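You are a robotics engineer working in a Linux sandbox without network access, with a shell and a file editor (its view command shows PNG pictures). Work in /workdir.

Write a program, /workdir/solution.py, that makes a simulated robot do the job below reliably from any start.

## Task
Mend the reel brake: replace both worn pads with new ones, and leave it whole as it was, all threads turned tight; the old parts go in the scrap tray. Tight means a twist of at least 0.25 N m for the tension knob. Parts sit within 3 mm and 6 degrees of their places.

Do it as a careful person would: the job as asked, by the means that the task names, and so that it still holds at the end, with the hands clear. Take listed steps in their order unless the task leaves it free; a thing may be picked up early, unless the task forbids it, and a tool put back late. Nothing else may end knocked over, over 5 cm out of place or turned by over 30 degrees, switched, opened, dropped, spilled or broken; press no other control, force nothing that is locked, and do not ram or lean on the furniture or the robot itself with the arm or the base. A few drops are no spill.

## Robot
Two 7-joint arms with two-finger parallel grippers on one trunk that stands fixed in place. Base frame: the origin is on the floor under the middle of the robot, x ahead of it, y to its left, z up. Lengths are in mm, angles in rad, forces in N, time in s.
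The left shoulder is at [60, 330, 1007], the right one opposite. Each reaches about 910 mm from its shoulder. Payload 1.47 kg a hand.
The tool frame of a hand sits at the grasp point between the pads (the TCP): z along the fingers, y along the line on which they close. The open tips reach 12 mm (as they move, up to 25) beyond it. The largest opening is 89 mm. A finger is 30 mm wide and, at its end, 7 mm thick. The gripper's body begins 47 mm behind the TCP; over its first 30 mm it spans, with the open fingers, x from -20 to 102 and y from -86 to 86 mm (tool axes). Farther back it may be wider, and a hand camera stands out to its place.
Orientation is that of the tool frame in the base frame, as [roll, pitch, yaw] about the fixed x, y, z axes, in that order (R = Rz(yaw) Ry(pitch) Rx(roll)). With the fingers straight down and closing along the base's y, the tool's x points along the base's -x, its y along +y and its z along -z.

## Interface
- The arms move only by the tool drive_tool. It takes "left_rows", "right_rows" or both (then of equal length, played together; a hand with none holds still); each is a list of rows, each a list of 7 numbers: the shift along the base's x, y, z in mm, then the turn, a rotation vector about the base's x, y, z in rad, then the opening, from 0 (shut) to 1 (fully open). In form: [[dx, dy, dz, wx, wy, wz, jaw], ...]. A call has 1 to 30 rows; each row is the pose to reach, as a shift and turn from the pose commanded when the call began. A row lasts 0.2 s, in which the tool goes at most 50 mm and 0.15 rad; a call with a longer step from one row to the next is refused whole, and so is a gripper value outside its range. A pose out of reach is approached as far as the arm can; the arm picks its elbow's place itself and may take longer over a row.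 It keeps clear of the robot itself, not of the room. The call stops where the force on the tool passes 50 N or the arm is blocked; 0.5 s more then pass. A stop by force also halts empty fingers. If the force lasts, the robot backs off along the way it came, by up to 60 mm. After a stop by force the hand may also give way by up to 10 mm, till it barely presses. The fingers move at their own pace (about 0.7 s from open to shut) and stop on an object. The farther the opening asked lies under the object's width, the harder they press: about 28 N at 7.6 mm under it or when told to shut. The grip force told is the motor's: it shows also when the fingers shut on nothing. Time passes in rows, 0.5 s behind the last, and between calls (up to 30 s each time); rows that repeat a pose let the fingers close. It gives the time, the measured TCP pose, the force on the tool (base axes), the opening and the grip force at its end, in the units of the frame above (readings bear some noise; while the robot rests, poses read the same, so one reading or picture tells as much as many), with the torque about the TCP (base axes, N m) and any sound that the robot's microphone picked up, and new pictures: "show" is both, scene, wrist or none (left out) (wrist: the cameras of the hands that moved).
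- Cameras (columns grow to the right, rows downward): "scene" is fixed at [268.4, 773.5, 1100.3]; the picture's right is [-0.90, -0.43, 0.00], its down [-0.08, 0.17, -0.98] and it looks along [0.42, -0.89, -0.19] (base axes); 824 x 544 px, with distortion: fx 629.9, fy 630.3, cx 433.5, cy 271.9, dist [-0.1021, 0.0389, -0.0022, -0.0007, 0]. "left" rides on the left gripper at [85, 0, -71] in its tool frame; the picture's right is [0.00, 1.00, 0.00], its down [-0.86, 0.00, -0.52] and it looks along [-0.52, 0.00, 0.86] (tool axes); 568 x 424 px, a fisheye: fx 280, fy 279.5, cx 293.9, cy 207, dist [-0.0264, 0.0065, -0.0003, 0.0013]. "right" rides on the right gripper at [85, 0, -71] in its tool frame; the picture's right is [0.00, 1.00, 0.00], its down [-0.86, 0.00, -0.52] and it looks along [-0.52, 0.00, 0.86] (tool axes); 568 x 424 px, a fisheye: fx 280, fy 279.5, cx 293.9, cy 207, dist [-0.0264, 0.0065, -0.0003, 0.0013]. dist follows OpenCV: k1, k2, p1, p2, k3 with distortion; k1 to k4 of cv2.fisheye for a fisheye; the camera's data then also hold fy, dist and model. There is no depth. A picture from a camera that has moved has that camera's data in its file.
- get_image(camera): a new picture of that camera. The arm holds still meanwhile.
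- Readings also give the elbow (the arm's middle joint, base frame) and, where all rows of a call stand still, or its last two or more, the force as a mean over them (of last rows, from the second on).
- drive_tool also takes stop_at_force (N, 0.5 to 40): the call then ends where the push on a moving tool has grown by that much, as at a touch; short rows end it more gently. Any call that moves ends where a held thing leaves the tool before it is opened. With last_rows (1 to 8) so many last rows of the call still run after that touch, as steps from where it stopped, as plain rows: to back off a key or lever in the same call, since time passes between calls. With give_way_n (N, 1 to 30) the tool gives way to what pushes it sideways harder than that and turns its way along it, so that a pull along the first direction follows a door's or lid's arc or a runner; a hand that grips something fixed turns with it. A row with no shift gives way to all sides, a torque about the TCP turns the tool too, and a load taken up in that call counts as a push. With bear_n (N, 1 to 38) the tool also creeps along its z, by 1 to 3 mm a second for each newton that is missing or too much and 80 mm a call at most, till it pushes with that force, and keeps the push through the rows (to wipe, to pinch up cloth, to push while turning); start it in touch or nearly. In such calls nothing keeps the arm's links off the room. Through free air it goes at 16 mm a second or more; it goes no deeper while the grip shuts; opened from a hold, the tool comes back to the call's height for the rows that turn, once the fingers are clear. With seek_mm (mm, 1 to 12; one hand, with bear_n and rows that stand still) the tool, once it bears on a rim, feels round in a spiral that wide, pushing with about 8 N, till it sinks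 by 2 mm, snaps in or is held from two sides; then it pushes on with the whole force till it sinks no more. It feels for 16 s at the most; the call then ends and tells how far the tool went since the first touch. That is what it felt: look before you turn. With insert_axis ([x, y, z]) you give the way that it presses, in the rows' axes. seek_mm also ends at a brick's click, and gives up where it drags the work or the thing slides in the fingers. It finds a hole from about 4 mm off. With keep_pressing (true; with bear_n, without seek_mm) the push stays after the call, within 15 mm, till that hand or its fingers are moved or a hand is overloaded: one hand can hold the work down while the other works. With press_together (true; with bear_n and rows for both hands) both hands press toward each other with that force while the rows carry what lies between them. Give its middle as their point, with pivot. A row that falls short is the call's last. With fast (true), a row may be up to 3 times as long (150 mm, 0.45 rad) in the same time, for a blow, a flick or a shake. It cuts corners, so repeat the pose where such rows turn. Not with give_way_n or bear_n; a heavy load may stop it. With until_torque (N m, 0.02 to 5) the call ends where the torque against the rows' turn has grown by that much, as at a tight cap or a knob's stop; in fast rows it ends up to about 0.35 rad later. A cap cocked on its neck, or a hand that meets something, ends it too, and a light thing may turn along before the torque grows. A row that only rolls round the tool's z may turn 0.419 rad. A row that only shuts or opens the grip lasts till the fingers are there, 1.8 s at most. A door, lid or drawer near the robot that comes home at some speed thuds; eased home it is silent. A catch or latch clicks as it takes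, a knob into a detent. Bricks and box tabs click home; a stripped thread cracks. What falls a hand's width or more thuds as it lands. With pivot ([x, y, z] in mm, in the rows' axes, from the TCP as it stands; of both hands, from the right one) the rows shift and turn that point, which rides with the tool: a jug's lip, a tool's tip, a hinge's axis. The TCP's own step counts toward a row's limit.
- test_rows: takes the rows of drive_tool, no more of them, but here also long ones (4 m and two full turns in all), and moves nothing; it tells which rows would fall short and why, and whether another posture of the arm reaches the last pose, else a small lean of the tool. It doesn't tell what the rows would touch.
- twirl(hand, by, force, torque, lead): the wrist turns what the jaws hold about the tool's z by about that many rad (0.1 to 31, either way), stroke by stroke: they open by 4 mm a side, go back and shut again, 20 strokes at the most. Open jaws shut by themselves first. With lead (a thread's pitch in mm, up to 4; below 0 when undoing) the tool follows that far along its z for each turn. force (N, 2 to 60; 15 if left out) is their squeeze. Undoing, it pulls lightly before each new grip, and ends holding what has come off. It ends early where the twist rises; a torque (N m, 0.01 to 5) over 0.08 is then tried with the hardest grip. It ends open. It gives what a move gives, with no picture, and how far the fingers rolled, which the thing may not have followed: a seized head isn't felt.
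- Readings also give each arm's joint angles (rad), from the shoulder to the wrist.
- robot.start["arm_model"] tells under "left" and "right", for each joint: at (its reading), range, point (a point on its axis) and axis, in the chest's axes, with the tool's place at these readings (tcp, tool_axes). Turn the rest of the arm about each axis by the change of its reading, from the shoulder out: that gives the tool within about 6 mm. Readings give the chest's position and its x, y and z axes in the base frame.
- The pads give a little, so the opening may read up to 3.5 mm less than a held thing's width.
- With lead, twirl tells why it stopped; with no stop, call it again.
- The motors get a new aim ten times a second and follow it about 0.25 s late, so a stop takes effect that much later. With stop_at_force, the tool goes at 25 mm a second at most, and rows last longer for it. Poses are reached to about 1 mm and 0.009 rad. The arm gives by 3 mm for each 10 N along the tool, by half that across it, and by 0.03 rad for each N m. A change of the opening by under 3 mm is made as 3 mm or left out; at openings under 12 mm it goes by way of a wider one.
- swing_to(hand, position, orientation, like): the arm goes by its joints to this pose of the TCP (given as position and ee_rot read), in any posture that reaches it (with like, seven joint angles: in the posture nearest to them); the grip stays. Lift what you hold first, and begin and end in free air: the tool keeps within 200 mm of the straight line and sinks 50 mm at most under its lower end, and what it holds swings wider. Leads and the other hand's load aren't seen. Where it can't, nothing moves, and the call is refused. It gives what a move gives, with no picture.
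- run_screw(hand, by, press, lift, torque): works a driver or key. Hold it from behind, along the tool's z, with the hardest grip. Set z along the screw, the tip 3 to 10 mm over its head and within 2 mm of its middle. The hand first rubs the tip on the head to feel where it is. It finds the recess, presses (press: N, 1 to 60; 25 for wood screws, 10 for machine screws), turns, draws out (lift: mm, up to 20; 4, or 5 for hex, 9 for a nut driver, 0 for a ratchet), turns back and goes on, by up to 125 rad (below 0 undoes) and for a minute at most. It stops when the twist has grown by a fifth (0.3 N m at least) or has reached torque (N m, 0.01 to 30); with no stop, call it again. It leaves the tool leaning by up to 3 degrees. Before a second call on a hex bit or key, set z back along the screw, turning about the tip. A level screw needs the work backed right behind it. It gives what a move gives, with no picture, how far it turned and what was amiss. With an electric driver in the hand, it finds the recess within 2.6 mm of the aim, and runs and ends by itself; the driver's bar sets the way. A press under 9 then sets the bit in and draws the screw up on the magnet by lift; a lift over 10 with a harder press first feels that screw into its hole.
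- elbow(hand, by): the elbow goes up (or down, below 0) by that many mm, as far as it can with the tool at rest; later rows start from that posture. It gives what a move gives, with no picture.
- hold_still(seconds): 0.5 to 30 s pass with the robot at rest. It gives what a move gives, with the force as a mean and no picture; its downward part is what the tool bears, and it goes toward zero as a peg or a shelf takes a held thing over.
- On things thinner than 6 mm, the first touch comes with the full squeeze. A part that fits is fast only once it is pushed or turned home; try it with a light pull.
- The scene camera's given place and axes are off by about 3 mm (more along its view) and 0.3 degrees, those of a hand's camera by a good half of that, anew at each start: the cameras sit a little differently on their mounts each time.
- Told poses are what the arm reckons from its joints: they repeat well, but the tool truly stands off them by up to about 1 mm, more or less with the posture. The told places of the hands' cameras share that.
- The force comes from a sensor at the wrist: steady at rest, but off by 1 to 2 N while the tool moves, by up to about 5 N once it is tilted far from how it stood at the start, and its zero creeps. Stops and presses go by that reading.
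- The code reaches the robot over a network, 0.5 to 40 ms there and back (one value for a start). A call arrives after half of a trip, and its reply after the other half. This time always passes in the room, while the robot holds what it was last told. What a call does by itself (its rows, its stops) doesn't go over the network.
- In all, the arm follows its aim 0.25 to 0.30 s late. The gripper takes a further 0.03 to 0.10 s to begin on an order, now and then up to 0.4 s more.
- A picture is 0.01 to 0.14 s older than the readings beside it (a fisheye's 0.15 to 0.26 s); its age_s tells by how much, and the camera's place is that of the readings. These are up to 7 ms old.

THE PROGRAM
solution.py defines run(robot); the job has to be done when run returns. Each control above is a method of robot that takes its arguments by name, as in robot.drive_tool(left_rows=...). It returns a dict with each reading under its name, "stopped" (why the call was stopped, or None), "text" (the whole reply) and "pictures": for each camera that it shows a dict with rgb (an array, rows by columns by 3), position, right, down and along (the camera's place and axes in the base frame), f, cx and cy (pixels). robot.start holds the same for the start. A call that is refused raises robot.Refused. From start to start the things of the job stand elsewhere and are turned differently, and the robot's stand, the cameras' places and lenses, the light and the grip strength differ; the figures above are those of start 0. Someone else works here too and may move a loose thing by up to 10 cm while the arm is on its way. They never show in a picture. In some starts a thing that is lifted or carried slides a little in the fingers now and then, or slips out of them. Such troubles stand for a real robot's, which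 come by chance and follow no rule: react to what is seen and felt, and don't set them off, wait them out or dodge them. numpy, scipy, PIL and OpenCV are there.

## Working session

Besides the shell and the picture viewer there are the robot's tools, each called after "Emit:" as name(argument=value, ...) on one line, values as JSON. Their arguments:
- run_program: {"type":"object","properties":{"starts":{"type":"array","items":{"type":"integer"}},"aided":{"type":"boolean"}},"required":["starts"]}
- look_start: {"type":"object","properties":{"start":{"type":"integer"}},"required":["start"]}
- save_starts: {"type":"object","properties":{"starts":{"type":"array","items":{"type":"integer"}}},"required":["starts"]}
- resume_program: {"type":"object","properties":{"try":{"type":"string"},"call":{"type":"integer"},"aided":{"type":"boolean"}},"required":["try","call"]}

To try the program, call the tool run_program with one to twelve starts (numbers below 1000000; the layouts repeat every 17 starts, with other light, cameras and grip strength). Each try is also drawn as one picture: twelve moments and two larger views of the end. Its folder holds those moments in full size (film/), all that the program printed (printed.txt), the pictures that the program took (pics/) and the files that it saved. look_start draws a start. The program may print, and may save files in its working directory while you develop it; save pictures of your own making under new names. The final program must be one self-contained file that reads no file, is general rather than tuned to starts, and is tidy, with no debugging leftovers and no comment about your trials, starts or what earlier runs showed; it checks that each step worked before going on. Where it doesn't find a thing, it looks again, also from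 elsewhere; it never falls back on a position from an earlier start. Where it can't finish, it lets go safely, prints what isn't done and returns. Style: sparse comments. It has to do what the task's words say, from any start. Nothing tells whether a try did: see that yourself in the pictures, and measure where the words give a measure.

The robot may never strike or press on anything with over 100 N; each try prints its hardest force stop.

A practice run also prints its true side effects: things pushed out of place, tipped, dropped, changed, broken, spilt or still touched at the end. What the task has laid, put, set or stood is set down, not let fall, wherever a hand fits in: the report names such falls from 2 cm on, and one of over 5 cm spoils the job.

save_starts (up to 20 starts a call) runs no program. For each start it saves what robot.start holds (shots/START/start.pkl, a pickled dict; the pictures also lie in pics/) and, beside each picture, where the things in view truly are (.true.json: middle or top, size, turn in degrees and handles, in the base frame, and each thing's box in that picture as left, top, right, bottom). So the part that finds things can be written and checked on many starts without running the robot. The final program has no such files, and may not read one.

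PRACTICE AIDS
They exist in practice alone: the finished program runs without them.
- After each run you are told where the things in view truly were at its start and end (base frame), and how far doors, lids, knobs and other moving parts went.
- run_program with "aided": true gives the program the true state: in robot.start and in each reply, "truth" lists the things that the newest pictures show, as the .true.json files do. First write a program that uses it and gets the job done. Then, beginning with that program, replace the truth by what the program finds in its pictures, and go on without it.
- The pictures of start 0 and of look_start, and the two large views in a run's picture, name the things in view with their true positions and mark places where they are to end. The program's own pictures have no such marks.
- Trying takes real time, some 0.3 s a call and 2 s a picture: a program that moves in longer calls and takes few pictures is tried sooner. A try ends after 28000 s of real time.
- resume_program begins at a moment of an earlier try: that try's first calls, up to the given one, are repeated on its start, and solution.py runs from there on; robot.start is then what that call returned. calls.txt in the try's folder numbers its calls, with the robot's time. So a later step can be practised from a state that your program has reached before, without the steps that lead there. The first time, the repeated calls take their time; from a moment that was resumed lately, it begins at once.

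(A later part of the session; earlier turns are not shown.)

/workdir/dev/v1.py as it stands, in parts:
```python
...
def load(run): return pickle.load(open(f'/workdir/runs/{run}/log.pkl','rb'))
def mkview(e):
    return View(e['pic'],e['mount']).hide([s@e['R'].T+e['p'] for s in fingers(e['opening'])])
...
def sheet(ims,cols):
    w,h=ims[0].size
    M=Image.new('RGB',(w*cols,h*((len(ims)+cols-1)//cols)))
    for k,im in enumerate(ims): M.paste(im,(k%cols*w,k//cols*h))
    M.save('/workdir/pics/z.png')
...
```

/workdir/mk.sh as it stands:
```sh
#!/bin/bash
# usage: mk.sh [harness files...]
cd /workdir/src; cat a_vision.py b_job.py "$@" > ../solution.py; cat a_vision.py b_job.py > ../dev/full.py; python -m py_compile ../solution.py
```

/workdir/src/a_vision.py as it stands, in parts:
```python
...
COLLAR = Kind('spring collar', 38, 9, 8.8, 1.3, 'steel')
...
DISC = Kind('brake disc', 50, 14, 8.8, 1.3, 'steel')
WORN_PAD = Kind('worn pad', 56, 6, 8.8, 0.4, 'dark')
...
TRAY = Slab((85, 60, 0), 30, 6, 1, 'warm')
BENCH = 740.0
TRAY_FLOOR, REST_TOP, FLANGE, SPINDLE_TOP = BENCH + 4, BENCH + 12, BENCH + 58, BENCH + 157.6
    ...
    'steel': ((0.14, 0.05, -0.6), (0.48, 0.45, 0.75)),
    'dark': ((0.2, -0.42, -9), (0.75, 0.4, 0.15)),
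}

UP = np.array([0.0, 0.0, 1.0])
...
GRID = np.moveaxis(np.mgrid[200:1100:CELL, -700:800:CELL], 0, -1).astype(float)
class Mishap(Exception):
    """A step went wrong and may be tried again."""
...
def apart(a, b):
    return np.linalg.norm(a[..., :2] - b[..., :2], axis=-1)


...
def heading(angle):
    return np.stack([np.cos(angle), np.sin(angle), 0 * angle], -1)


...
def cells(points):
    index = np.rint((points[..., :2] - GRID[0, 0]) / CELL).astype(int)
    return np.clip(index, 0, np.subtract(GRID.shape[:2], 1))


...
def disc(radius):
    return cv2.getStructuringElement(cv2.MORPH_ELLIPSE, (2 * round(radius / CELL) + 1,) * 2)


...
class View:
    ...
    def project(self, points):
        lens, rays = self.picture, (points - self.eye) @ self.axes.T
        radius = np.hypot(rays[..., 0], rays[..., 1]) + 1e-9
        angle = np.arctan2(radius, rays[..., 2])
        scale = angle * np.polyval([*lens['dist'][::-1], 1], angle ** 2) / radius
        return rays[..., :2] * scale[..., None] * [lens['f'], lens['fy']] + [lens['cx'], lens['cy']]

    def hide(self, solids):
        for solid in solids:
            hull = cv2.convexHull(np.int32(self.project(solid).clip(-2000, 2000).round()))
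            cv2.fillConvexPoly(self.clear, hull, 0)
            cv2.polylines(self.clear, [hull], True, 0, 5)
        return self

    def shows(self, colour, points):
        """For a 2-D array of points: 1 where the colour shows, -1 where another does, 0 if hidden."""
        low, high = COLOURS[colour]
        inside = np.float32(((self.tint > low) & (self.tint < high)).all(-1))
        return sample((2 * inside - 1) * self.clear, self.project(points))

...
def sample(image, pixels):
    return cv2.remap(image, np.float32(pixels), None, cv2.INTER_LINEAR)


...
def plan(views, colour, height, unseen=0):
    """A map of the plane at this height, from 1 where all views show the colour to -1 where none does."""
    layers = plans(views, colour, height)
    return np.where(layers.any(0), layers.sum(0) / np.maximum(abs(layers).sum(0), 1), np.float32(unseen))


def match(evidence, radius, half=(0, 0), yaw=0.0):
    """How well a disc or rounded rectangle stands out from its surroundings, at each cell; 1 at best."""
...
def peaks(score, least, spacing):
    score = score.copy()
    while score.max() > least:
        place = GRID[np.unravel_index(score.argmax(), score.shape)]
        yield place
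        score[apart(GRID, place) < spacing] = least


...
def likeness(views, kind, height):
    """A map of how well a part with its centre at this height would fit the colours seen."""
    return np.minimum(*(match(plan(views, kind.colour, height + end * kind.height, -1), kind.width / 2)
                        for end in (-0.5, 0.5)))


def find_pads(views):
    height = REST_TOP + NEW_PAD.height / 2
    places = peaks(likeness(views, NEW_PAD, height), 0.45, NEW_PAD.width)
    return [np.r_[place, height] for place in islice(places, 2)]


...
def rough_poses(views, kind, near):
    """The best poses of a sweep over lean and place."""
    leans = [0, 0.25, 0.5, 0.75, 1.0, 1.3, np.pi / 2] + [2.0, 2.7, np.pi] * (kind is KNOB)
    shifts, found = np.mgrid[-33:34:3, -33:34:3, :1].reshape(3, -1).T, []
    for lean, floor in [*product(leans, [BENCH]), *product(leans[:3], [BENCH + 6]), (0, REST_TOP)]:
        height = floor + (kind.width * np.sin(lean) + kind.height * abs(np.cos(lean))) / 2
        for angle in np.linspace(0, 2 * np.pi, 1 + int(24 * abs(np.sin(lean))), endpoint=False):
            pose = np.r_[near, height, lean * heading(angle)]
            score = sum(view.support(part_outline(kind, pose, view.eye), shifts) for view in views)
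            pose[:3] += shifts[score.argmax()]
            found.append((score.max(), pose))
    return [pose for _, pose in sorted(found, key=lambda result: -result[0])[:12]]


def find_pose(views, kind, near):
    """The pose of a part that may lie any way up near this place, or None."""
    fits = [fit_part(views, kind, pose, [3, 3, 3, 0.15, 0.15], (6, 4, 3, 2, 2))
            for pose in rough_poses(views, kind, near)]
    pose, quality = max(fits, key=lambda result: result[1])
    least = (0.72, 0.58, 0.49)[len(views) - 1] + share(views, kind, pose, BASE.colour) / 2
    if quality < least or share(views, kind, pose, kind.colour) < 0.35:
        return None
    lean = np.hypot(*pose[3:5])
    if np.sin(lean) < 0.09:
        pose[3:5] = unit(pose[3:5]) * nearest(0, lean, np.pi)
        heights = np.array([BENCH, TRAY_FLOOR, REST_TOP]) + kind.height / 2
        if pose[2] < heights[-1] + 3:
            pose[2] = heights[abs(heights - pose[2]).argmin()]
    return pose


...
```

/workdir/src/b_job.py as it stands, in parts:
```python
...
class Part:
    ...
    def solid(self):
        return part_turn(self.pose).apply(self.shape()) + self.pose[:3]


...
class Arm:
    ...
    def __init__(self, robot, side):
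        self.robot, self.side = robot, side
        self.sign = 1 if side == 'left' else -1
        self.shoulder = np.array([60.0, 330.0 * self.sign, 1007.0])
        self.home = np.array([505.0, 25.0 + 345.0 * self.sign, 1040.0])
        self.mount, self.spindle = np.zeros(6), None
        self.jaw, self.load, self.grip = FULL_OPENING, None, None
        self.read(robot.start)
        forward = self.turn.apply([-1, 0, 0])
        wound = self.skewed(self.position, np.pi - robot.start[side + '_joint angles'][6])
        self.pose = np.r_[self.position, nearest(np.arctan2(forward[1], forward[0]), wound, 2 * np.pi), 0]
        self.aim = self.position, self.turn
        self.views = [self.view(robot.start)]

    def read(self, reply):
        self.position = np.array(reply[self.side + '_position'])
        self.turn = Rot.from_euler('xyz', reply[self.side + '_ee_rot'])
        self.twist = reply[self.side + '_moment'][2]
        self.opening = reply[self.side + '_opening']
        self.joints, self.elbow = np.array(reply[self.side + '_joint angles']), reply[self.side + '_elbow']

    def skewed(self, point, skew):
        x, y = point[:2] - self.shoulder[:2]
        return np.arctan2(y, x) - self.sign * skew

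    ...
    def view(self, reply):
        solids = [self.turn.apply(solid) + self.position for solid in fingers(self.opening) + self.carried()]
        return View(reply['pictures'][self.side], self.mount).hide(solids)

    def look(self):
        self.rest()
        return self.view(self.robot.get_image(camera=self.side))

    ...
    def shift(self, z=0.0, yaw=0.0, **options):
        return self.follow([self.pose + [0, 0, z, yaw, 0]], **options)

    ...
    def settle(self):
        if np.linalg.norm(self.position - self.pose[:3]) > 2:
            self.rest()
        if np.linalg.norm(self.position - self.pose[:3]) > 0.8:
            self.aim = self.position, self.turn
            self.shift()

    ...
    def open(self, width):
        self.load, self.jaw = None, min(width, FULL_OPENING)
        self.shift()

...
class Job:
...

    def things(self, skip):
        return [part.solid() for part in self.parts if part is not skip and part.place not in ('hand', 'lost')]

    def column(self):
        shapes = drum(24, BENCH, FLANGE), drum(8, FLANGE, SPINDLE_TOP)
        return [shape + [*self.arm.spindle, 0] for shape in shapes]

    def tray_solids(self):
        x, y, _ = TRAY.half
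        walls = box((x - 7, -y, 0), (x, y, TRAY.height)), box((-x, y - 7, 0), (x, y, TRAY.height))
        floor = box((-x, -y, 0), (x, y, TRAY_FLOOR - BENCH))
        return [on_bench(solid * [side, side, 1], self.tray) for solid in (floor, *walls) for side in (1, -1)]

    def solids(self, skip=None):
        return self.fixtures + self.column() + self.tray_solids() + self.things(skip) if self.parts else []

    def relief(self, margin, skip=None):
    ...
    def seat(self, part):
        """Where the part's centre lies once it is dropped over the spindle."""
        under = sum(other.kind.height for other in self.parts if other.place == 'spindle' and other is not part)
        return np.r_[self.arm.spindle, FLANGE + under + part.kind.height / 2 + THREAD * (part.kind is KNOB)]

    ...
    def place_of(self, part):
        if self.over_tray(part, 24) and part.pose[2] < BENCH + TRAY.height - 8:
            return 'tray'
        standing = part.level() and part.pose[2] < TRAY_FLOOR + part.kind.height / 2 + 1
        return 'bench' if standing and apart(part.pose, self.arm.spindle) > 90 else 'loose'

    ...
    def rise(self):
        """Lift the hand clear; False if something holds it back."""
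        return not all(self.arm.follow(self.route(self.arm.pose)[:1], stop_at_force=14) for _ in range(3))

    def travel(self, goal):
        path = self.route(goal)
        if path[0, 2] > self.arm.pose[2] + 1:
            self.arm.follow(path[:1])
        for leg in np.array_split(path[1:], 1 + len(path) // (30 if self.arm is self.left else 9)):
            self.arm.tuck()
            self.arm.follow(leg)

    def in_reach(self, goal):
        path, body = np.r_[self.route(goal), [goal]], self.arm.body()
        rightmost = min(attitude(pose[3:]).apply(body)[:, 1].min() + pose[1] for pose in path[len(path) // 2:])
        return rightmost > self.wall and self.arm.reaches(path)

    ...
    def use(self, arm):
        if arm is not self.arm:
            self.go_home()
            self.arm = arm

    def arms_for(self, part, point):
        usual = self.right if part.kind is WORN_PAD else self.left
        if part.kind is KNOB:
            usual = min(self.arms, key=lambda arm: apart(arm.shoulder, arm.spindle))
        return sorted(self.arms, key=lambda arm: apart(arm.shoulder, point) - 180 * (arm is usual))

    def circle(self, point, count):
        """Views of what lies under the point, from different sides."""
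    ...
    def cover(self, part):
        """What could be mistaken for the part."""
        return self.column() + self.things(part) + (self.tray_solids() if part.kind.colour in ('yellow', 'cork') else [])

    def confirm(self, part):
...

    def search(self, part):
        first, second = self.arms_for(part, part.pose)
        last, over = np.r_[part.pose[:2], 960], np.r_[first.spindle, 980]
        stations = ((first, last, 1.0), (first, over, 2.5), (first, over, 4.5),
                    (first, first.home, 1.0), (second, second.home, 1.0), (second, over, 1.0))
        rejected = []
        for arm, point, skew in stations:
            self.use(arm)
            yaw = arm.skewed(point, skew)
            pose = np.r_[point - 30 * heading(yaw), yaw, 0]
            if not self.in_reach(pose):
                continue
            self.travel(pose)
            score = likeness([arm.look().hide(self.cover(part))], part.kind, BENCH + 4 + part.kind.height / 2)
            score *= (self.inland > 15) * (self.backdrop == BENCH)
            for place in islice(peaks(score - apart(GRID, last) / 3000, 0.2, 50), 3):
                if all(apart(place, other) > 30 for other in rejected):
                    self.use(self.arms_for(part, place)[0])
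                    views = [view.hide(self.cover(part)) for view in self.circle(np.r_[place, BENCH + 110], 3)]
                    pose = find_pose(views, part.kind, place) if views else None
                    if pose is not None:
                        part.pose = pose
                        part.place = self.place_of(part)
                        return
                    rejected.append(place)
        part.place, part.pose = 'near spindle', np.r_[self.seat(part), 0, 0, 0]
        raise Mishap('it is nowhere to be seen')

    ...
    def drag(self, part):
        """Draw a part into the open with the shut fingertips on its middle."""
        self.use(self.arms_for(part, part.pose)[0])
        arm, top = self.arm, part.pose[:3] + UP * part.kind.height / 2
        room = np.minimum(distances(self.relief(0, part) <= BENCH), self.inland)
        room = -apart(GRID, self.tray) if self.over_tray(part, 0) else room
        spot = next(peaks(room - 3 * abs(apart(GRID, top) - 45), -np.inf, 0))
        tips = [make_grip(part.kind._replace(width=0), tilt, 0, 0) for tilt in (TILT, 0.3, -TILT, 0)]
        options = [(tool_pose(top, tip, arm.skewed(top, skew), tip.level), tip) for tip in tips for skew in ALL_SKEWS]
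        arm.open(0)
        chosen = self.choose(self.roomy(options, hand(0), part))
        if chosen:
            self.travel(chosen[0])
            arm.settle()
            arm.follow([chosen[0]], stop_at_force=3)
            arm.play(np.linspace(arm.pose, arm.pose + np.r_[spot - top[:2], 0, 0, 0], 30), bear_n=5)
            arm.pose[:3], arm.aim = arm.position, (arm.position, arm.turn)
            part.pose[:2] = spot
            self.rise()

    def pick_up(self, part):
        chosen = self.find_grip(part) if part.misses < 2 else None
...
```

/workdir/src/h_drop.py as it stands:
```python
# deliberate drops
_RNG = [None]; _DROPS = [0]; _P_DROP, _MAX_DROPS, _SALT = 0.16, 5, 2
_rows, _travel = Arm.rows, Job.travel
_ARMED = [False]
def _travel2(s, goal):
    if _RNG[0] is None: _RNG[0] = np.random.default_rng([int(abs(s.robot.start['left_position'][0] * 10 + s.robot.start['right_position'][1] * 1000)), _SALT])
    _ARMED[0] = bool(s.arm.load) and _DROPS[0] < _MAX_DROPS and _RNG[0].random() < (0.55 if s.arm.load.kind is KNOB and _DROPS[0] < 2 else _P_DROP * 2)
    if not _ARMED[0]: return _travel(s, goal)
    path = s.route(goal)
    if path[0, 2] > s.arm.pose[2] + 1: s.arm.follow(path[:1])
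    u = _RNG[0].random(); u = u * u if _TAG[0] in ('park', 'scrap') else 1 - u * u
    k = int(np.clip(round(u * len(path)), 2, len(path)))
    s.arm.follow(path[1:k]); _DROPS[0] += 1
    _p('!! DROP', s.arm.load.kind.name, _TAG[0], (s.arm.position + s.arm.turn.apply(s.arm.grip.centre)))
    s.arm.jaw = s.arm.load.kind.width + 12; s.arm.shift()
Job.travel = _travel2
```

```bash
cd /workdir && for s in 8 16 10 12 2 5; do echo "== $s"; grep -E 'DROP|MISHAP|find_pose|drag from|DRAGGED|CRASH|!! off' runs/023_start$s/log.txt | grep -v -E 'slipped|cannot get' | sed -E 's/array\(//g; s/ +/ /g; s/\.[0-9]([] ,])/\1/g; s/find_pose/fp/; s/!! //' | cut -c1-125 | awk -v s=$s 's==8||s==5||/DRAGGED|fp|MISH|off/' | head -$([ $s = 8 ] && echo 42 || echo 16); done
```

```text
== 8
 296 fp pressure plate 3 [528. 228.] ([526, 229, 745. ]), [0., 0.])) q 0.69 true ([528., 230., 745.]), 0)
 395 DROP worn pad scrap [523 67 921]
 419 fp worn pad 3 [406. 270.] None q 0.18 true ([391., -76., 747.]), 0)
 472 MISHAP search it is nowhere to be seen 
 490 MISHAP take_off the fingers did not shut on it 
 516 fp worn pad 3 [408. 268.] None q 0.16 true ([391., -76., 747.]), 0)
 570 MISHAP search it is nowhere to be seen 
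 588 MISHAP take_off the fingers did not shut on it 
 613 fp worn pad 3 [408. 270.] None q 0.24 true ([391., -76., 747.]), 0)
 664 MISHAP search it is nowhere to be seen 
 682 MISHAP take_off the fingers did not shut on it 
 708 fp worn pad 3 [408. 268.] None q 0.23 true ([391., -76., 747.]), 0)
 761 MISHAP search it is nowhere to be seen 
 779 MISHAP take_off the fingers did not shut on it 
 807 fp worn pad 3 [404. 268.] None q 0.28 true ([391., -76., 747.]), 0)
 860 MISHAP search it is nowhere to be seen 
 880 MISHAP take_off the fingers did not shut on it 
 907 fp worn pad 3 [408. 268.] None q 0.20 true ([391., -76., 747.]), 0)
 961 MISHAP search it is nowhere to be seen 
 975 off take_off right [531 80 881 2 0] e [-1 -9 25] f [ 0 -1. -1] {}
 976 off take_off right [531 80 881 2 0] e [-3. -8 20] f [ 0 -0 -1] {}
 979 off take_off right [531 80 822 2 0] e [-2 -9. 20] f [ 0 -1 -1. ] {'stop_at_force': 6}
 980 MISHAP take_off something is in the way of the fingers 
 981 off recover right [531 80 822 2 0] e [-2 -9. 20] f [ 0 -1. -1. ] {}
 984 off recover right [531 80 881 2 0] e [-2 -8 20] f [ 0 -1. -1] {'stop_at_force': 14}
 985 off take_off right [531 80 881 2 0] e [-2 -8 20] f [ 0. -1. -1] {}
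 986 off take_off right [531 80 881 2 0] e [-2 -8 20] f [ 0 -1. -1] {}
 988 off take_off right [531 80 881 2 0] e [-3 -7 18] f [ 0 -1 -1] {}
 991 off take_off right [531 80 822 2 0] e [-3 -7 17] f [ 0 -0 -1. ] {'stop_at_force': 6}
 992 MISHAP take_off something is in the way of the fingers 
 992 MISHAP take_off something is in the way of the fingers 
 993 off withdraw right [531 80 905 2 0] e [-4 -8 2] f [ 0 -1 -1] {}
 996 off withdraw right [524 -32 857 2 0. ] e [-4 -8 2] f [0 0 0] {}
 998 off withdraw right [ 518 -119 822 2. 0. ] e [-3 -8 2] f [0 0 0] {}
 1000 off withdraw right [ 512 -207 867 1 0. ] e [-4 -8 1] f [0. 0 0] {}
 1002 off withdraw right [ 505. -320. 1040. 1. 0] e [-4 -8 1] f [ 0 -0 -0] {}
== 16
 221 fp tension knob 3 [600. 156.] ([600, 157. , 757]), [161, 3])) q 0.85 true ([600., 157., 758.]), 162)
 240 off drag left [599 203 798 -1 0] e [ 4 -13 -8. ] f [-0 -3 10] {'bear_n': 5}
 242 off drag left [603 190 810 -1 0] e [-1 4 -5] f [-0 -0 0. ] {'stop_at_force': 14}
 242 DRAGGED tension knob [600. 202. 757] [603 190 810 -1 0]
 243 off recover left [603 190 810 -1 0] e [-1 4 -5] f [-0 -0 0. ] {}
 244 off recover left [603 190 810 -1 0] e [-1 4 -5] f [-0 -0 0] {'stop_at_force': 14}
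 245 off search left [603 190 874 -1 0] e [-1 4 -5] f [-0 0. 0. ] {}
 248 off search left [590 230 960. -1 0. ] e [-0 4 -6. ] f [-0 -0 0] {}
 251 off search left [578 246 850. -1 0] e [-1 4 -6] f [-0 -0 -0] {}
 254 off search left [606. 190. 850. -1 0. ] e [-1 4. -7. ] f [-0 -0 0] {}
 260 off search left [606. 190. 859 -3 0. ] e [-0 3 -6] f [-0 -0 0. ] {}
 261 fp tension knob 3 [606. 190.] ([606, 186, 751. ]), [179, -4])) q 0.81 true ([607., 187., 751.]), 180)
 266 off pick_up left [606. 190. 859 -3 0. ] e [-0 3 -6] f [-0 -0 0. ] {}
 269 off pick_up left [607 194 802 -2 0. ] e [-1. 4 -6] f [-0 -0 0. ] {}
 272 off pick_up left [608. 198 807 -1 0] e [-0 4 -5] f [-0 -0 -0] {}
 292 MISHAP park it is not where it was 
== 10
 328 fp worn pad 3 [578. -56.] ([578, -56. , 749. ]), [11, -1. ])) q 0.78 true ([578., -56., 749.]), 167)
 344 off drag right [611 -89 780 2 0] e [-6. 13 -7] f [-3 3 10] {'bear_n': 5}
 346 off drag right [605 -76 810 2 0] e [ 0 -5 -6. ] f [0. 0. 0] {'stop_at_force': 14}
 346 DRAGGED worn pad [610. -88. 749.] [605 -76 810 2 0]
 348 off recover right [605 -76 810 2 0] e [ 0 -5. -5] f [0 0 0] {}
 348 off recover right [605 -76 810 2 0] e [ 0 -5. -5] f [0 0 0] {'stop_at_force': 14}
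 350 off search right [605 -76 853 2 0] e [ 0 -4 -6] f [ 0 -0 0] {}
 351 off search right [605 -97 906 1 0] e [ 0 -5 -6] f [0 0 0] {}
 354 off search right [ 605 -117 960. 1 0. ] e [ 0 -4 -5] f [-0 0. 0] {}
 357 off search right [ 585 -138 850. 1 0] e [ 0 -5 -6] f [ 0 -0 0] {}
 360 off search right [602. -78. 850. 1 0. ] e [ 1 -5 -6] f [0. 0. 0] {}
 363 off search right [602. -78. 850. 2 0. ] e [ 0. -4 -6] f [ 0 -0 0] {}
 365 off search right [602. -78. 879 3. 0. ] e [ 1. -5 -7] f [0 0. 0] {}
 366 off search right [602. -78. 850. 3 0. ] e [ 0 -5 -6] f [ 0. -0 0] {}
 367 fp worn pad 3 [602. -78.] ([602, -76, 743. ]), [-0., -0.])) q 0.85 true ([602., -76., 743.]), 180)
 371 off pick_up right [602. -78. 850. 3 0. ] e [ 0 -5 -6] f [ 0. -0 0] {}
== 12
 203 fp tension knob 3 [602. 252.] ([599, 261, 757. ]), [ -93, -133])) q 0.60 true ([600., 262., 757.]), 163)
 223 off drag left [640 249 796 -1. 0] e [ 3 -4 -6. ] f [-1 0 5] {'bear_n': 5}
 224 DRAGGED tension knob [642. 248. 757.] [644 245 810 -1. 0]
 242 fp tension knob 3 [642. 248.] ([643, 245. , 751. ]), [180. , 0])) q 0.78 true ([644., 246., 751.]), 180)
 280 fp tension knob 3 [644. 260.] ([645, 257, 751. ]), [180. , 1])) q 0.77 true None
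 299 off drag left [686 273 790 -1. 0] e [ 2 -3 -2. ] f [-1 -0 5] {'bear_n': 5}
 300 DRAGGED tension knob [688. 272. 751.] [689. 269 810 -1. 0]
 319 fp tension knob 3 [690. 276.] ([691, 274, 751. ]), [180. , 1])) q 0.76 true ([692., 275., 751.]), 180)
 349 MISHAP park it is not where it was 
 367 fp tension knob 3 [668. 396.] ([666, 395, 761]), [-77, 45. ])) q 0.54 true ([666., 396., 762.]), 90)
 453 fp coil spring 3 [616. 316.] ([619, 313, 756. ]), [-0., -0.])) q 0.82 true ([620., 315., 756.]), 0)
 606 fp worn pad 3 [646. -10.] ([645, -9, 743. ]), [-0., -0.])) q 0.78 true ([645., -10., 743.]), 180)
 628 off drag right [649 -55 774 1 0] e [ 2 19 -5] f [-1 8 13] {'bear_n': 5}
 630 off drag right [652 -36 810 1 0] e [ -0 -9 -11. ] f [ 0 1 -0] {'stop_at_force': 14}
 630 DRAGGED worn pad [650. -54. 743.] [652 -36 810 1 0]
 631 off recover right [652 -36 810 1 0] e [ -0 -9 -10] f [ 0 1 -0] {}
== 2
 401 fp worn pad 3 [604. -58.] ([604, -57, 743. ]), [-0., -0.])) q 0.81 true None
 423 off drag right [ 607 -103 774 1 0] e [ 5 15 -5. ] f [-0 7 11] {'bear_n': 5}
 425 off drag right [612 -88 810 1 0] e [-1 -7 -8] f [0 1. 0] {'stop_at_force': 14}
 425 DRAGGED worn pad [ 608. -102. 743.] [612 -88 810 1 0]
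 427 off recover right [612 -88 810 1 0] e [-1. -7 -8] f [0 1. 0] {}
 428 off recover right [612 -88 810 1 0] e [-1 -7 -8] f [0 1 0] {'stop_at_force': 14}
 429 off search right [612 -88 868 1 0] e [-2 -6 -8] f [0 1 0] {}
 430 off search right [ 607 -110. 914 1 0] e [-0 -7 -8] f [0 0 0] {}
 432 off search right [ 602 -131 960. 1 0. ] e [-0 -7 -7] f [0 0 0] {}
 435 off search right [ 595 -154 850. 1 0] e [-1 -7 -8] f [0 1. 0] {}
 438 off search right [614. -94. 850. 1 0. ] e [-0 -8 -8. ] f [0 0. 0] {}
 441 off search right [614. -94. 850. 2 0. ] e [-0 -7 -8] f [ 0 0 -0] {}
 442 off search right [614. -94. 850. 2 0. ] e [-1 -6 -8] f [-0 0 -0] {}
 444 off search right [614. -94. 850. 3 0. ] e [-1 -7 -8] f [0 0 0] {}
 445 fp worn pad 3 [614. -94.] ([614, -91, 743. ]), [-0., -0.])) q 0.82 true None
 449 off pick_up right [614. -94. 850. 3 0. ] e [-1 -6 -8] f [ 0 0 -0] {}
== 5
 210 DROP spring collar park [625 96 921]
 228 fp spring collar 3 [586. 66.] None q 0.48 true ([626., 231., 762.]), 180)
 243 fp spring collar 2 [800. 198.] None q 0.54 true ([626., 231., 762.]), 180)
 278 fp spring collar 2 [796. 148.] None q 0.47 true ([626., 231., 762.]), 180)
 288 fp spring collar 2 [802. -26.] None q 0.45 true ([626., 231., 762.]), 180)
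 311 fp spring collar 1 [ 810. -166.] None q 0.47 true ([626., 231., 762.]), 180)
 319 fp spring collar 2 [802. 36.] None q 0.48 true ([626., 231., 762.]), 180)
 348 fp spring collar 2 [848. 228.] None q 0.39 true ([626., 231., 762.]), 180)
 348 MISHAP search it is nowhere to be seen 
 361 MISHAP take_off the fingers did not shut on it 
 380 fp spring collar 3 [586. 66.] None q 0.48 true ([626., 231., 762.]), 180)
 394 fp spring collar 2 [800. 198.] None q 0.55 true ([626., 231., 762.]), 180)
 430 fp spring collar 2 [796. 146.] None q 0.48 true ([626., 231., 762.]), 180)
 438 fp spring collar 2 [802. -26.] None q 0.43 true ([626., 231., 762.]), 180)
 466 fp spring collar 3 [588. 96.] None q 0.40 true ([626., 231., 762.]), 180)
 500 fp spring collar 2 [848. 228.] None q 0.37 true ([626., 231., 762.]), 180)
```

```bash
cd /workdir && awk '$1>860 && $1<977' runs/023_start8/log.txt | sed -E 's/ +/ /g' | cut -c1-200 | grep -v find_pose | tail -12; grep -E 'elbow|tuck' runs/023_start8/log.txt | awk '$1<700' | sed -E 's/ +/ /g' | cut -c1-170 | head -12; cd dev; python - <<'EOF'
from v1 import *
L=load('023_start8'); ims=[]
c=np.array([542,-101,768.])
for e in [e for e in L if 396<e['t']<473]:
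    v=mkview(e); px=v.project(c)
    sc=likeness([v],WORN_PAD,747); m=apart(GRID,c)<40
    sm=match(plan([v],'dark',760,-1),8)
    print(round(e['t']),e['side'],e['p'].round(),px.round(),'%.2f %.2f'%(sc[m].max(),sm[m].max()))
    o=(px-50).astype(int)
    ims.append(Image.fromarray(np.asarray(e['pic']['rgb'],np.uint8)).crop((*o,*(o+100))).resize((200,200)))
sheet(ims,5)
EOF
```

```text
 870 tuck take_off [ 9.7 -2.1] [ 175. -287.9 1278.1] e [ 0.2 -0.1 -0.1]
 880 !! MISHAP take_off the fingers did not shut on it 
 918 tuck search [-14.7 2.6] [ 60.1 -328.1 1304.8] e [ 0.1 -0.3 -0.2]
 939 tuck search [ 51.1 -11.2] [ 152.9 -252.1 1279.1] e [-0.3 -0. 0.5]
 950 tuck search [-21. 2.4] [ 88.2 -322. 1303. ] e [-0.1 -0.1 0. ]
 961 !! MISHAP search it is nowhere to be seen 
 975 !! TEXT ['right hand out of reach, approached as far as the arm can: row 8 (row 8: the arm is stretched; short by 27.0 mm and 0.052 rad)']
 975 !! off take_off right [531.9 80.6 881.2 2.9 0.6] e [-1.9 -9.5 25.2] f [ 0.5 -1. -1.2] {}
 976 !! TEXT ['right hand out of reach, approached as far as the arm can: row 1 (row 1: the arm is stretched; short by 23.0 mm and 0.052 rad)']
 976 !! off take_off right [531.9 80.6 881.2 2.9 0.6] e [-3. -8.6 20.9] f [ 0.2 -0.9 -1.1] {}
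 20 tuck survey [-13.8 2.4] [ 60.2 -328. 1305.1] e [ 0. -0.4 0.5]
 24 tuck survey [12.4 -4.5] [ 125.9 -304.9 1296. ] e [-0. -0.3 -0.4]
 52 tuck survey [18.3 -4.4] [ 142.8 -289.8 1289.8] e [ 0.2 -0.4 0.4]
 307 tuck take_off [-18.4 2.6] [ 61.1 -328.1 1305. ] e [ 0.4 0.2 -0.4]
 310 tuck take_off [10.6 1.1] [ 146.1 -309. 1290.9] e [ 0.1 0. -0.2]
 429 tuck search [-9. 1.2] [ 61.1 -328.9 1305.1] e [-0.2 0. -0.1]
 450 tuck search [ 49.9 -11. ] [ 154. -251.1 1278. ] e [-0.4 0.3 0. ]
 461 tuck search [-20.9 2.6] [ 88.1 -321.9 1303.1] e [-0.6 -0.3 -0.4]
 526 tuck search [-13.8 2.2] [ 58.8 -328.1 1305. ] e [ 0.3 -0.3 0.3]
 548 tuck search [ 50.6 -11.5] [ 154. -250.9 1278. ] e [-0.1 0.3 0. ]
 559 tuck search [-21.2 0.6] [ 89. -323. 1303.1] e [-0. 0.3 -0.3]
 624 tuck search [-14.3 2.7] [ 60. -327.8 1305. ] e [-0.2 0. 0.3]
401 right [528.  38. 960.] [301.  -1.] 0.03 0.34
410 left [374. 324. 850.] [259. 275.] 0.06 0.49
413 left [406. 270. 850.] [292. 406.] -0.00 -0.00
419 left [406. 270. 851.] [637.  31.] -0.00 -0.00
439 right [559.  84. 980.] [445. 169.] 0.09 0.46
446 right [515. 108. 980.] [239. 275.] 0.11 0.39
464 right [ 489. -346. 1040.] [342. 266.] 0.09 0.33
467 left [ 487.  394. 1040.] [178. 323.] 0.00 -0.00
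472 left [527. 111. 981.] [292. 283.] 0.11 0.38
```

View /workdir/pics/z.png

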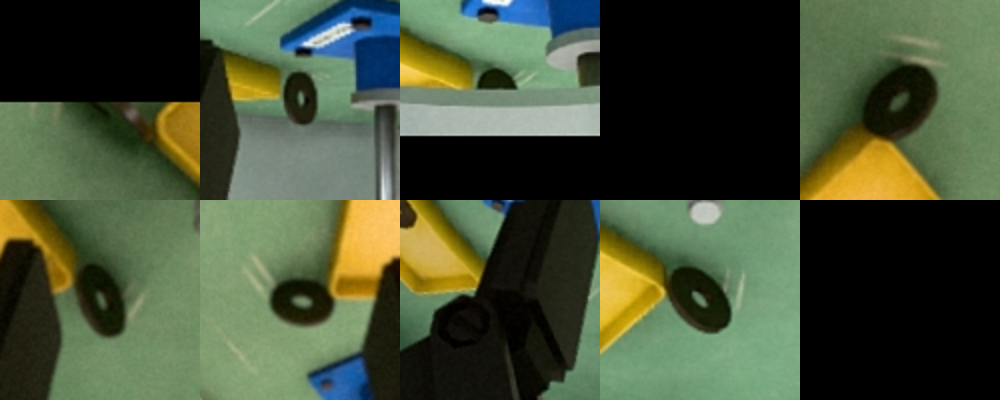

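```bash
cd /workdir/dev; python - <<'EOF'
from v1 import *
np.set_printoptions(precision=2,suppress=True,linewidth=200)
L=load('023_start8')
c=np.array([542,-101,768.])
for t in (439,446,464,472):
    e=min(L,key=lambda e:abs(e['t']-t)); v=mkview(e); px=v.project(c).round().astype(int)
    T=v.tint[px[1]-14:px[1]+15,px[0]-14:px[0]+15].reshape(-1,3); T=T[T[:,2]<-1]
    allp=v.tint[v.clear>0]; sh=allp[(allp[:,2]<-0.8)&(allp[:,2]>-1.2)]
    print(t,len(T),np.percentile(T,[10,50,90],axis=0).T.ravel())
# bench shadows near parts
S=[]
for run in ('022_start1','022_start3','022_start15','023_start2'):
    for e in load(run)[10::3]:
        v=mkview(e)
        for t in e['truth']:
            if 'centre' in t and t['name'] in ('brake disc','tension knob','pressure plate') and t['centre'][2]<752 and apart(np.array(t['centre']),e['p'])<150:
                P=np.r_[t['centre'][:2],740]+(t['size'][0]/2+6)*heading(np.arange(36)*np.pi/18)
                P=P[((P-t['centre'])*(v.eye-P))[:,:2].sum(1)>0]
                if len(P)<2: continue
                px=v.project(P)[None]; ok=sample(v.clear,px)[0]>0; S.append(sample(v.tint,px)[0][ok])
S=np.concatenate(S); S=S[S[:,2]<-0.5]; print(len(S),np.percentile(S,[2,10,50,90,98],axis=0).T)
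EOF
```

```text
439 710 [-0.01  0.11  0.27 -0.76 -0.63 -0.34 -1.85 -1.69 -1.33]
446 489 [-0.1   0.    0.28 -0.85 -0.68 -0.32 -1.64 -1.46 -1.15]
464 427 [ 0.01  0.16  0.31 -0.9  -0.71 -0.35 -1.7  -1.47 -1.18]
472 549 [-0.03  0.09  0.28 -0.89 -0.77 -0.37 -1.61 -1.46 -1.18]
21 [[-0.44 -0.35 -0.27 -0.15 -0.09]
 [-0.28 -0.24 -0.14 -0.1  -0.07]
 [-0.89 -0.85 -0.57 -0.52 -0.52]]
```

```bash
cd /workdir && python - <<'EOF'
p='src/a_vision.py'; s=open(p).read()
def rep(a,b):
    global s
    assert s.count(a)==1,(s.count(a),a)
    s=s.replace(a,b)
rep("""    'dark': ((0.2, -0.42, -9), (0.75, 0.4, 0.15)),
}
""","""    'dark': ([(0.2, -0.42, -9), (-0.15, -9, -9)], [(0.75, 0.4, 0.15), (0.75, 0.4, -1.1)]),
}
ALIKE = [{'red'}, {'steel', 'dark'}, {'yellow', 'cork', 'warm'}]
""")
rep("""        inside = np.float32(((self.tint > low) & (self.tint < high)).all(-1))
""","""        tint = self.tint[:, :, None]
        inside = np.float32(((tint > low) & (tint < high)).all(-1).any(-1))
""")
rep("(0, REST_TOP)]:\n        height","(0, REST_TOP), (0, REST_TOP + 6)]:\n        height")
rep("""def find_pads(views):""",'''def leads(view, kind):
    """A map of where the part may be, lying flat or showing only a patch of its colour."""
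    patches = cv2.blur(plan([view], kind.colour, BENCH + 8), (7, 7))
    return np.maximum(likeness([view], kind, BENCH + 4 + kind.height / 2), 0.35 * patches)


def find_pads(views):''')
open(p,'w').write(s)

p='src/b_job.py'; s=open(p).read()
rep("""        return self.column() + self.things(part) + (self.tray_solids() if part.kind.colour in ('yellow', 'cork') else [])
""","""        alike = next(group for group in ALIKE if part.kind.colour in group)
        others = [other.solid() for other in self.others(part) if other.kind.colour in alike]
        return self.column() + others + (self.tray_solids() if TRAY.colour in alike else [])
""")
rep("""    def things(self, skip):
        return [part.solid() for part in self.parts if part is not skip and part.place not in ('hand', 'lost')]
""","""    def others(self, part):
        return [other for other in self.parts if other is not part and other.place not in ('hand', 'lost')]
""")
rep("""        return self.fixtures + self.column() + self.tray_solids() + self.things(skip) if self.parts else []
""","""        if not self.parts:
            return []
        return self.fixtures + self.column() + self.tray_solids() + [part.solid() for part in self.others(skip)]
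""")
a=s.index("    def search(self"); b=s.index("        part.place, part.pose = 'near spindle', np.r_[self.seat(part), 0, 0, 0]\n        raise Mishap('it is nowhere")
s=s[:a]+'''    def inspect(self, part, place):
        """Look closely at a place; True if the part is there."""
        self.use(self.arms_for(part, place)[0])
        views = [view.hide(self.cover(part)) for view in self.circle(np.r_[place, BENCH + 110], 3)]
        pose = find_pose(views, part.kind, place) if views else None
        if pose is None or self.backdrop[tuple(cells(pose))] > BENCH + 20:
            return False
        part.pose = pose
        part.place = self.place_of(part)
        return True

    def search(self, part):
        first, second = self.arms_for(part, part.pose)
        last, over = np.r_[part.pose[:2], 960], np.r_[first.spindle, 980]
        stations = ((first, last, 1.0), (first, over, 2.5), (first, over, 4.5),
                    (first, first.home, 1.0), (second, second.home, 1.0), (second, over, 1.0))
        unchecked = (self.inland > 15) & (cv2.dilate(self.backdrop, disc(8)) == BENCH)
        for arm, point, skew in stations:
            self.use(arm)
            yaw = arm.skewed(point, skew)
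            pose = np.r_[point - 30 * heading(yaw), yaw, 0]
            if not self.in_reach(pose):
                continue
            self.travel(pose)
            score = leads(arm.look().hide(self.cover(part)), part.kind) * unchecked - apart(GRID, last) / 4000
            for place in islice(peaks(score, 0.2, 50), 2 if point is last else 3):
                if self.inspect(part, place):
                    return
                unchecked &= apart(GRID, place) > 28
'''+s[b:]
rep("""            self.aim = self.position, self.turn
            self.shift()
""","""            self.aim = self.position, self.turn
            self.shift()
        if np.linalg.norm(self.position - self.pose[:3]) > 5:
            raise Mishap('the hand does not get there')
""")
rep("""            part.pose[:2] = spot
            self.rise()
""","""            part.pose[:2] = spot
            self.rise()
            arm.settle()
""")
open(p,'w').write(s)
EOF
grep -n 'things(' src/*.py; sed -i 's/_SALT = 0.16, 5, 2/_SALT = 0.16, 5, 3/; s/(0.55 if s.arm.load.kind is KNOB and _DROPS\[0\] < 2 else _P_DROP \* 2)/_P_DROP * 2/' src/h_drop.py; ./mk.sh h_log.py h_drop.py; cd dev; cat > w8.py <<'EOF'
from v1 import *
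for run,t0,t1,kind,c in (('023_start8',396,473,WORN_PAD,[542,-101]),('023_start5',212,348,COLLAR,[626,231]),('022_start16',792,900,DISC,[673,184])):
    c=np.array(c,float); out=[]
    for e in [e for e in load(run) if t0<e['t']<t1 and e['p'][2]>950]:
        sc=leads(mkview(e),kind); out.append('%.2f'%sc[apart(GRID,c)<30].max())
    print(run,out)
L=load('023_start5')
es=[e for e in L if 229<e['t']<348 and mkview(e).clear[tuple(mkview(e).project(np.array([626,231,762.])).clip(0,423).astype(int)[::-1])]]
print([(round(e['t']),e['p'].round()) for e in es][:6])
EOF
python w8.py
```

```text
023_start8 ['0.05', '0.81', '0.51', '0.70', '0.00', '0.60']
023_start5 ['0.77', '0.65', '0.58', '0.67', '0.00', '0.02', '0.63']
022_start16 ['0.41', '0.35', '0.41', '0.35', '0.35', '0.41', '0.38', '0.58', '0.35']
[(252, array([659.,  88., 980.])), (258, array([624.,  51., 980.])), (269, array([ 487.,  394., 1041.])), (334, array([631.,  51., 980.]))]
```

```bash
cd /workdir; ls; ls src dev runs | head -100; wc -l src/*.py solution.py; cat mk.sh
```

```text
__pycache__
dev
mk.sh
pics
runs
shots
solution.py
src
start0
dev:
a_vision_v1.py
aid1.py
b_job_v1.py
base.py
cal1.py
cal2.py
cases.pkl
col.py
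crop.py
e1.py
e2.py
e3.py
e4.py
e5.py
full.py
kin.py
lm.py
mont.py
mounts.pkl
t1.py
t2.py
t3.py
t4.py
t5.py
t6.py
t7.py
u1.py
u2.py
u3.py
u4.py
u5.py
u6.py
u7.py
u8.py
v0.py
v1.py
v2.py
w1.py
w2.py
w3.py
w4.pkl
w4.py
w5.py
w6.py
w7.py
w8.py

runs:
002_start5
003_start5
004_start5
005_start5
006_start5
007_start5
008_start5
009_start5
010_start5
011_start0
011_start10
011_start13
011_start2
011_start4
011_start8
013_start0
013_start6
014_start0
014_start8
015_start0
015_start6
015_start8
016_start1
016_start11
016_start12
016_start14
016_start15
016_start16
016_start2
016_start3
016_start4
016_start7
016_start8
016_start9
017_start11
017_start12
017_start4
017_start8
018_start8
019_start0
019_start1
019_start10
019_start13
019_start15
019_start16
019_start2
019_start3
019_start5
019_start6
019_start7
019_start9
   462 src/a_vision.py
   754 src/b_job.py
    34 src/h_bind.py
     7 src/h_drag.py
    16 src/h_drop.py
    35 src/h_elbow.py
    85 src/h_log.py
  1317 solution.py
  2710 total
#!/bin/bash
# usage: mk.sh [harness files...]
cd /workdir/src; cat a_vision.py b_job.py "$@" > ../solution.py; cat a_vision.py b_job.py > ../dev/full.py; python -m py_compile ../solution.py
```

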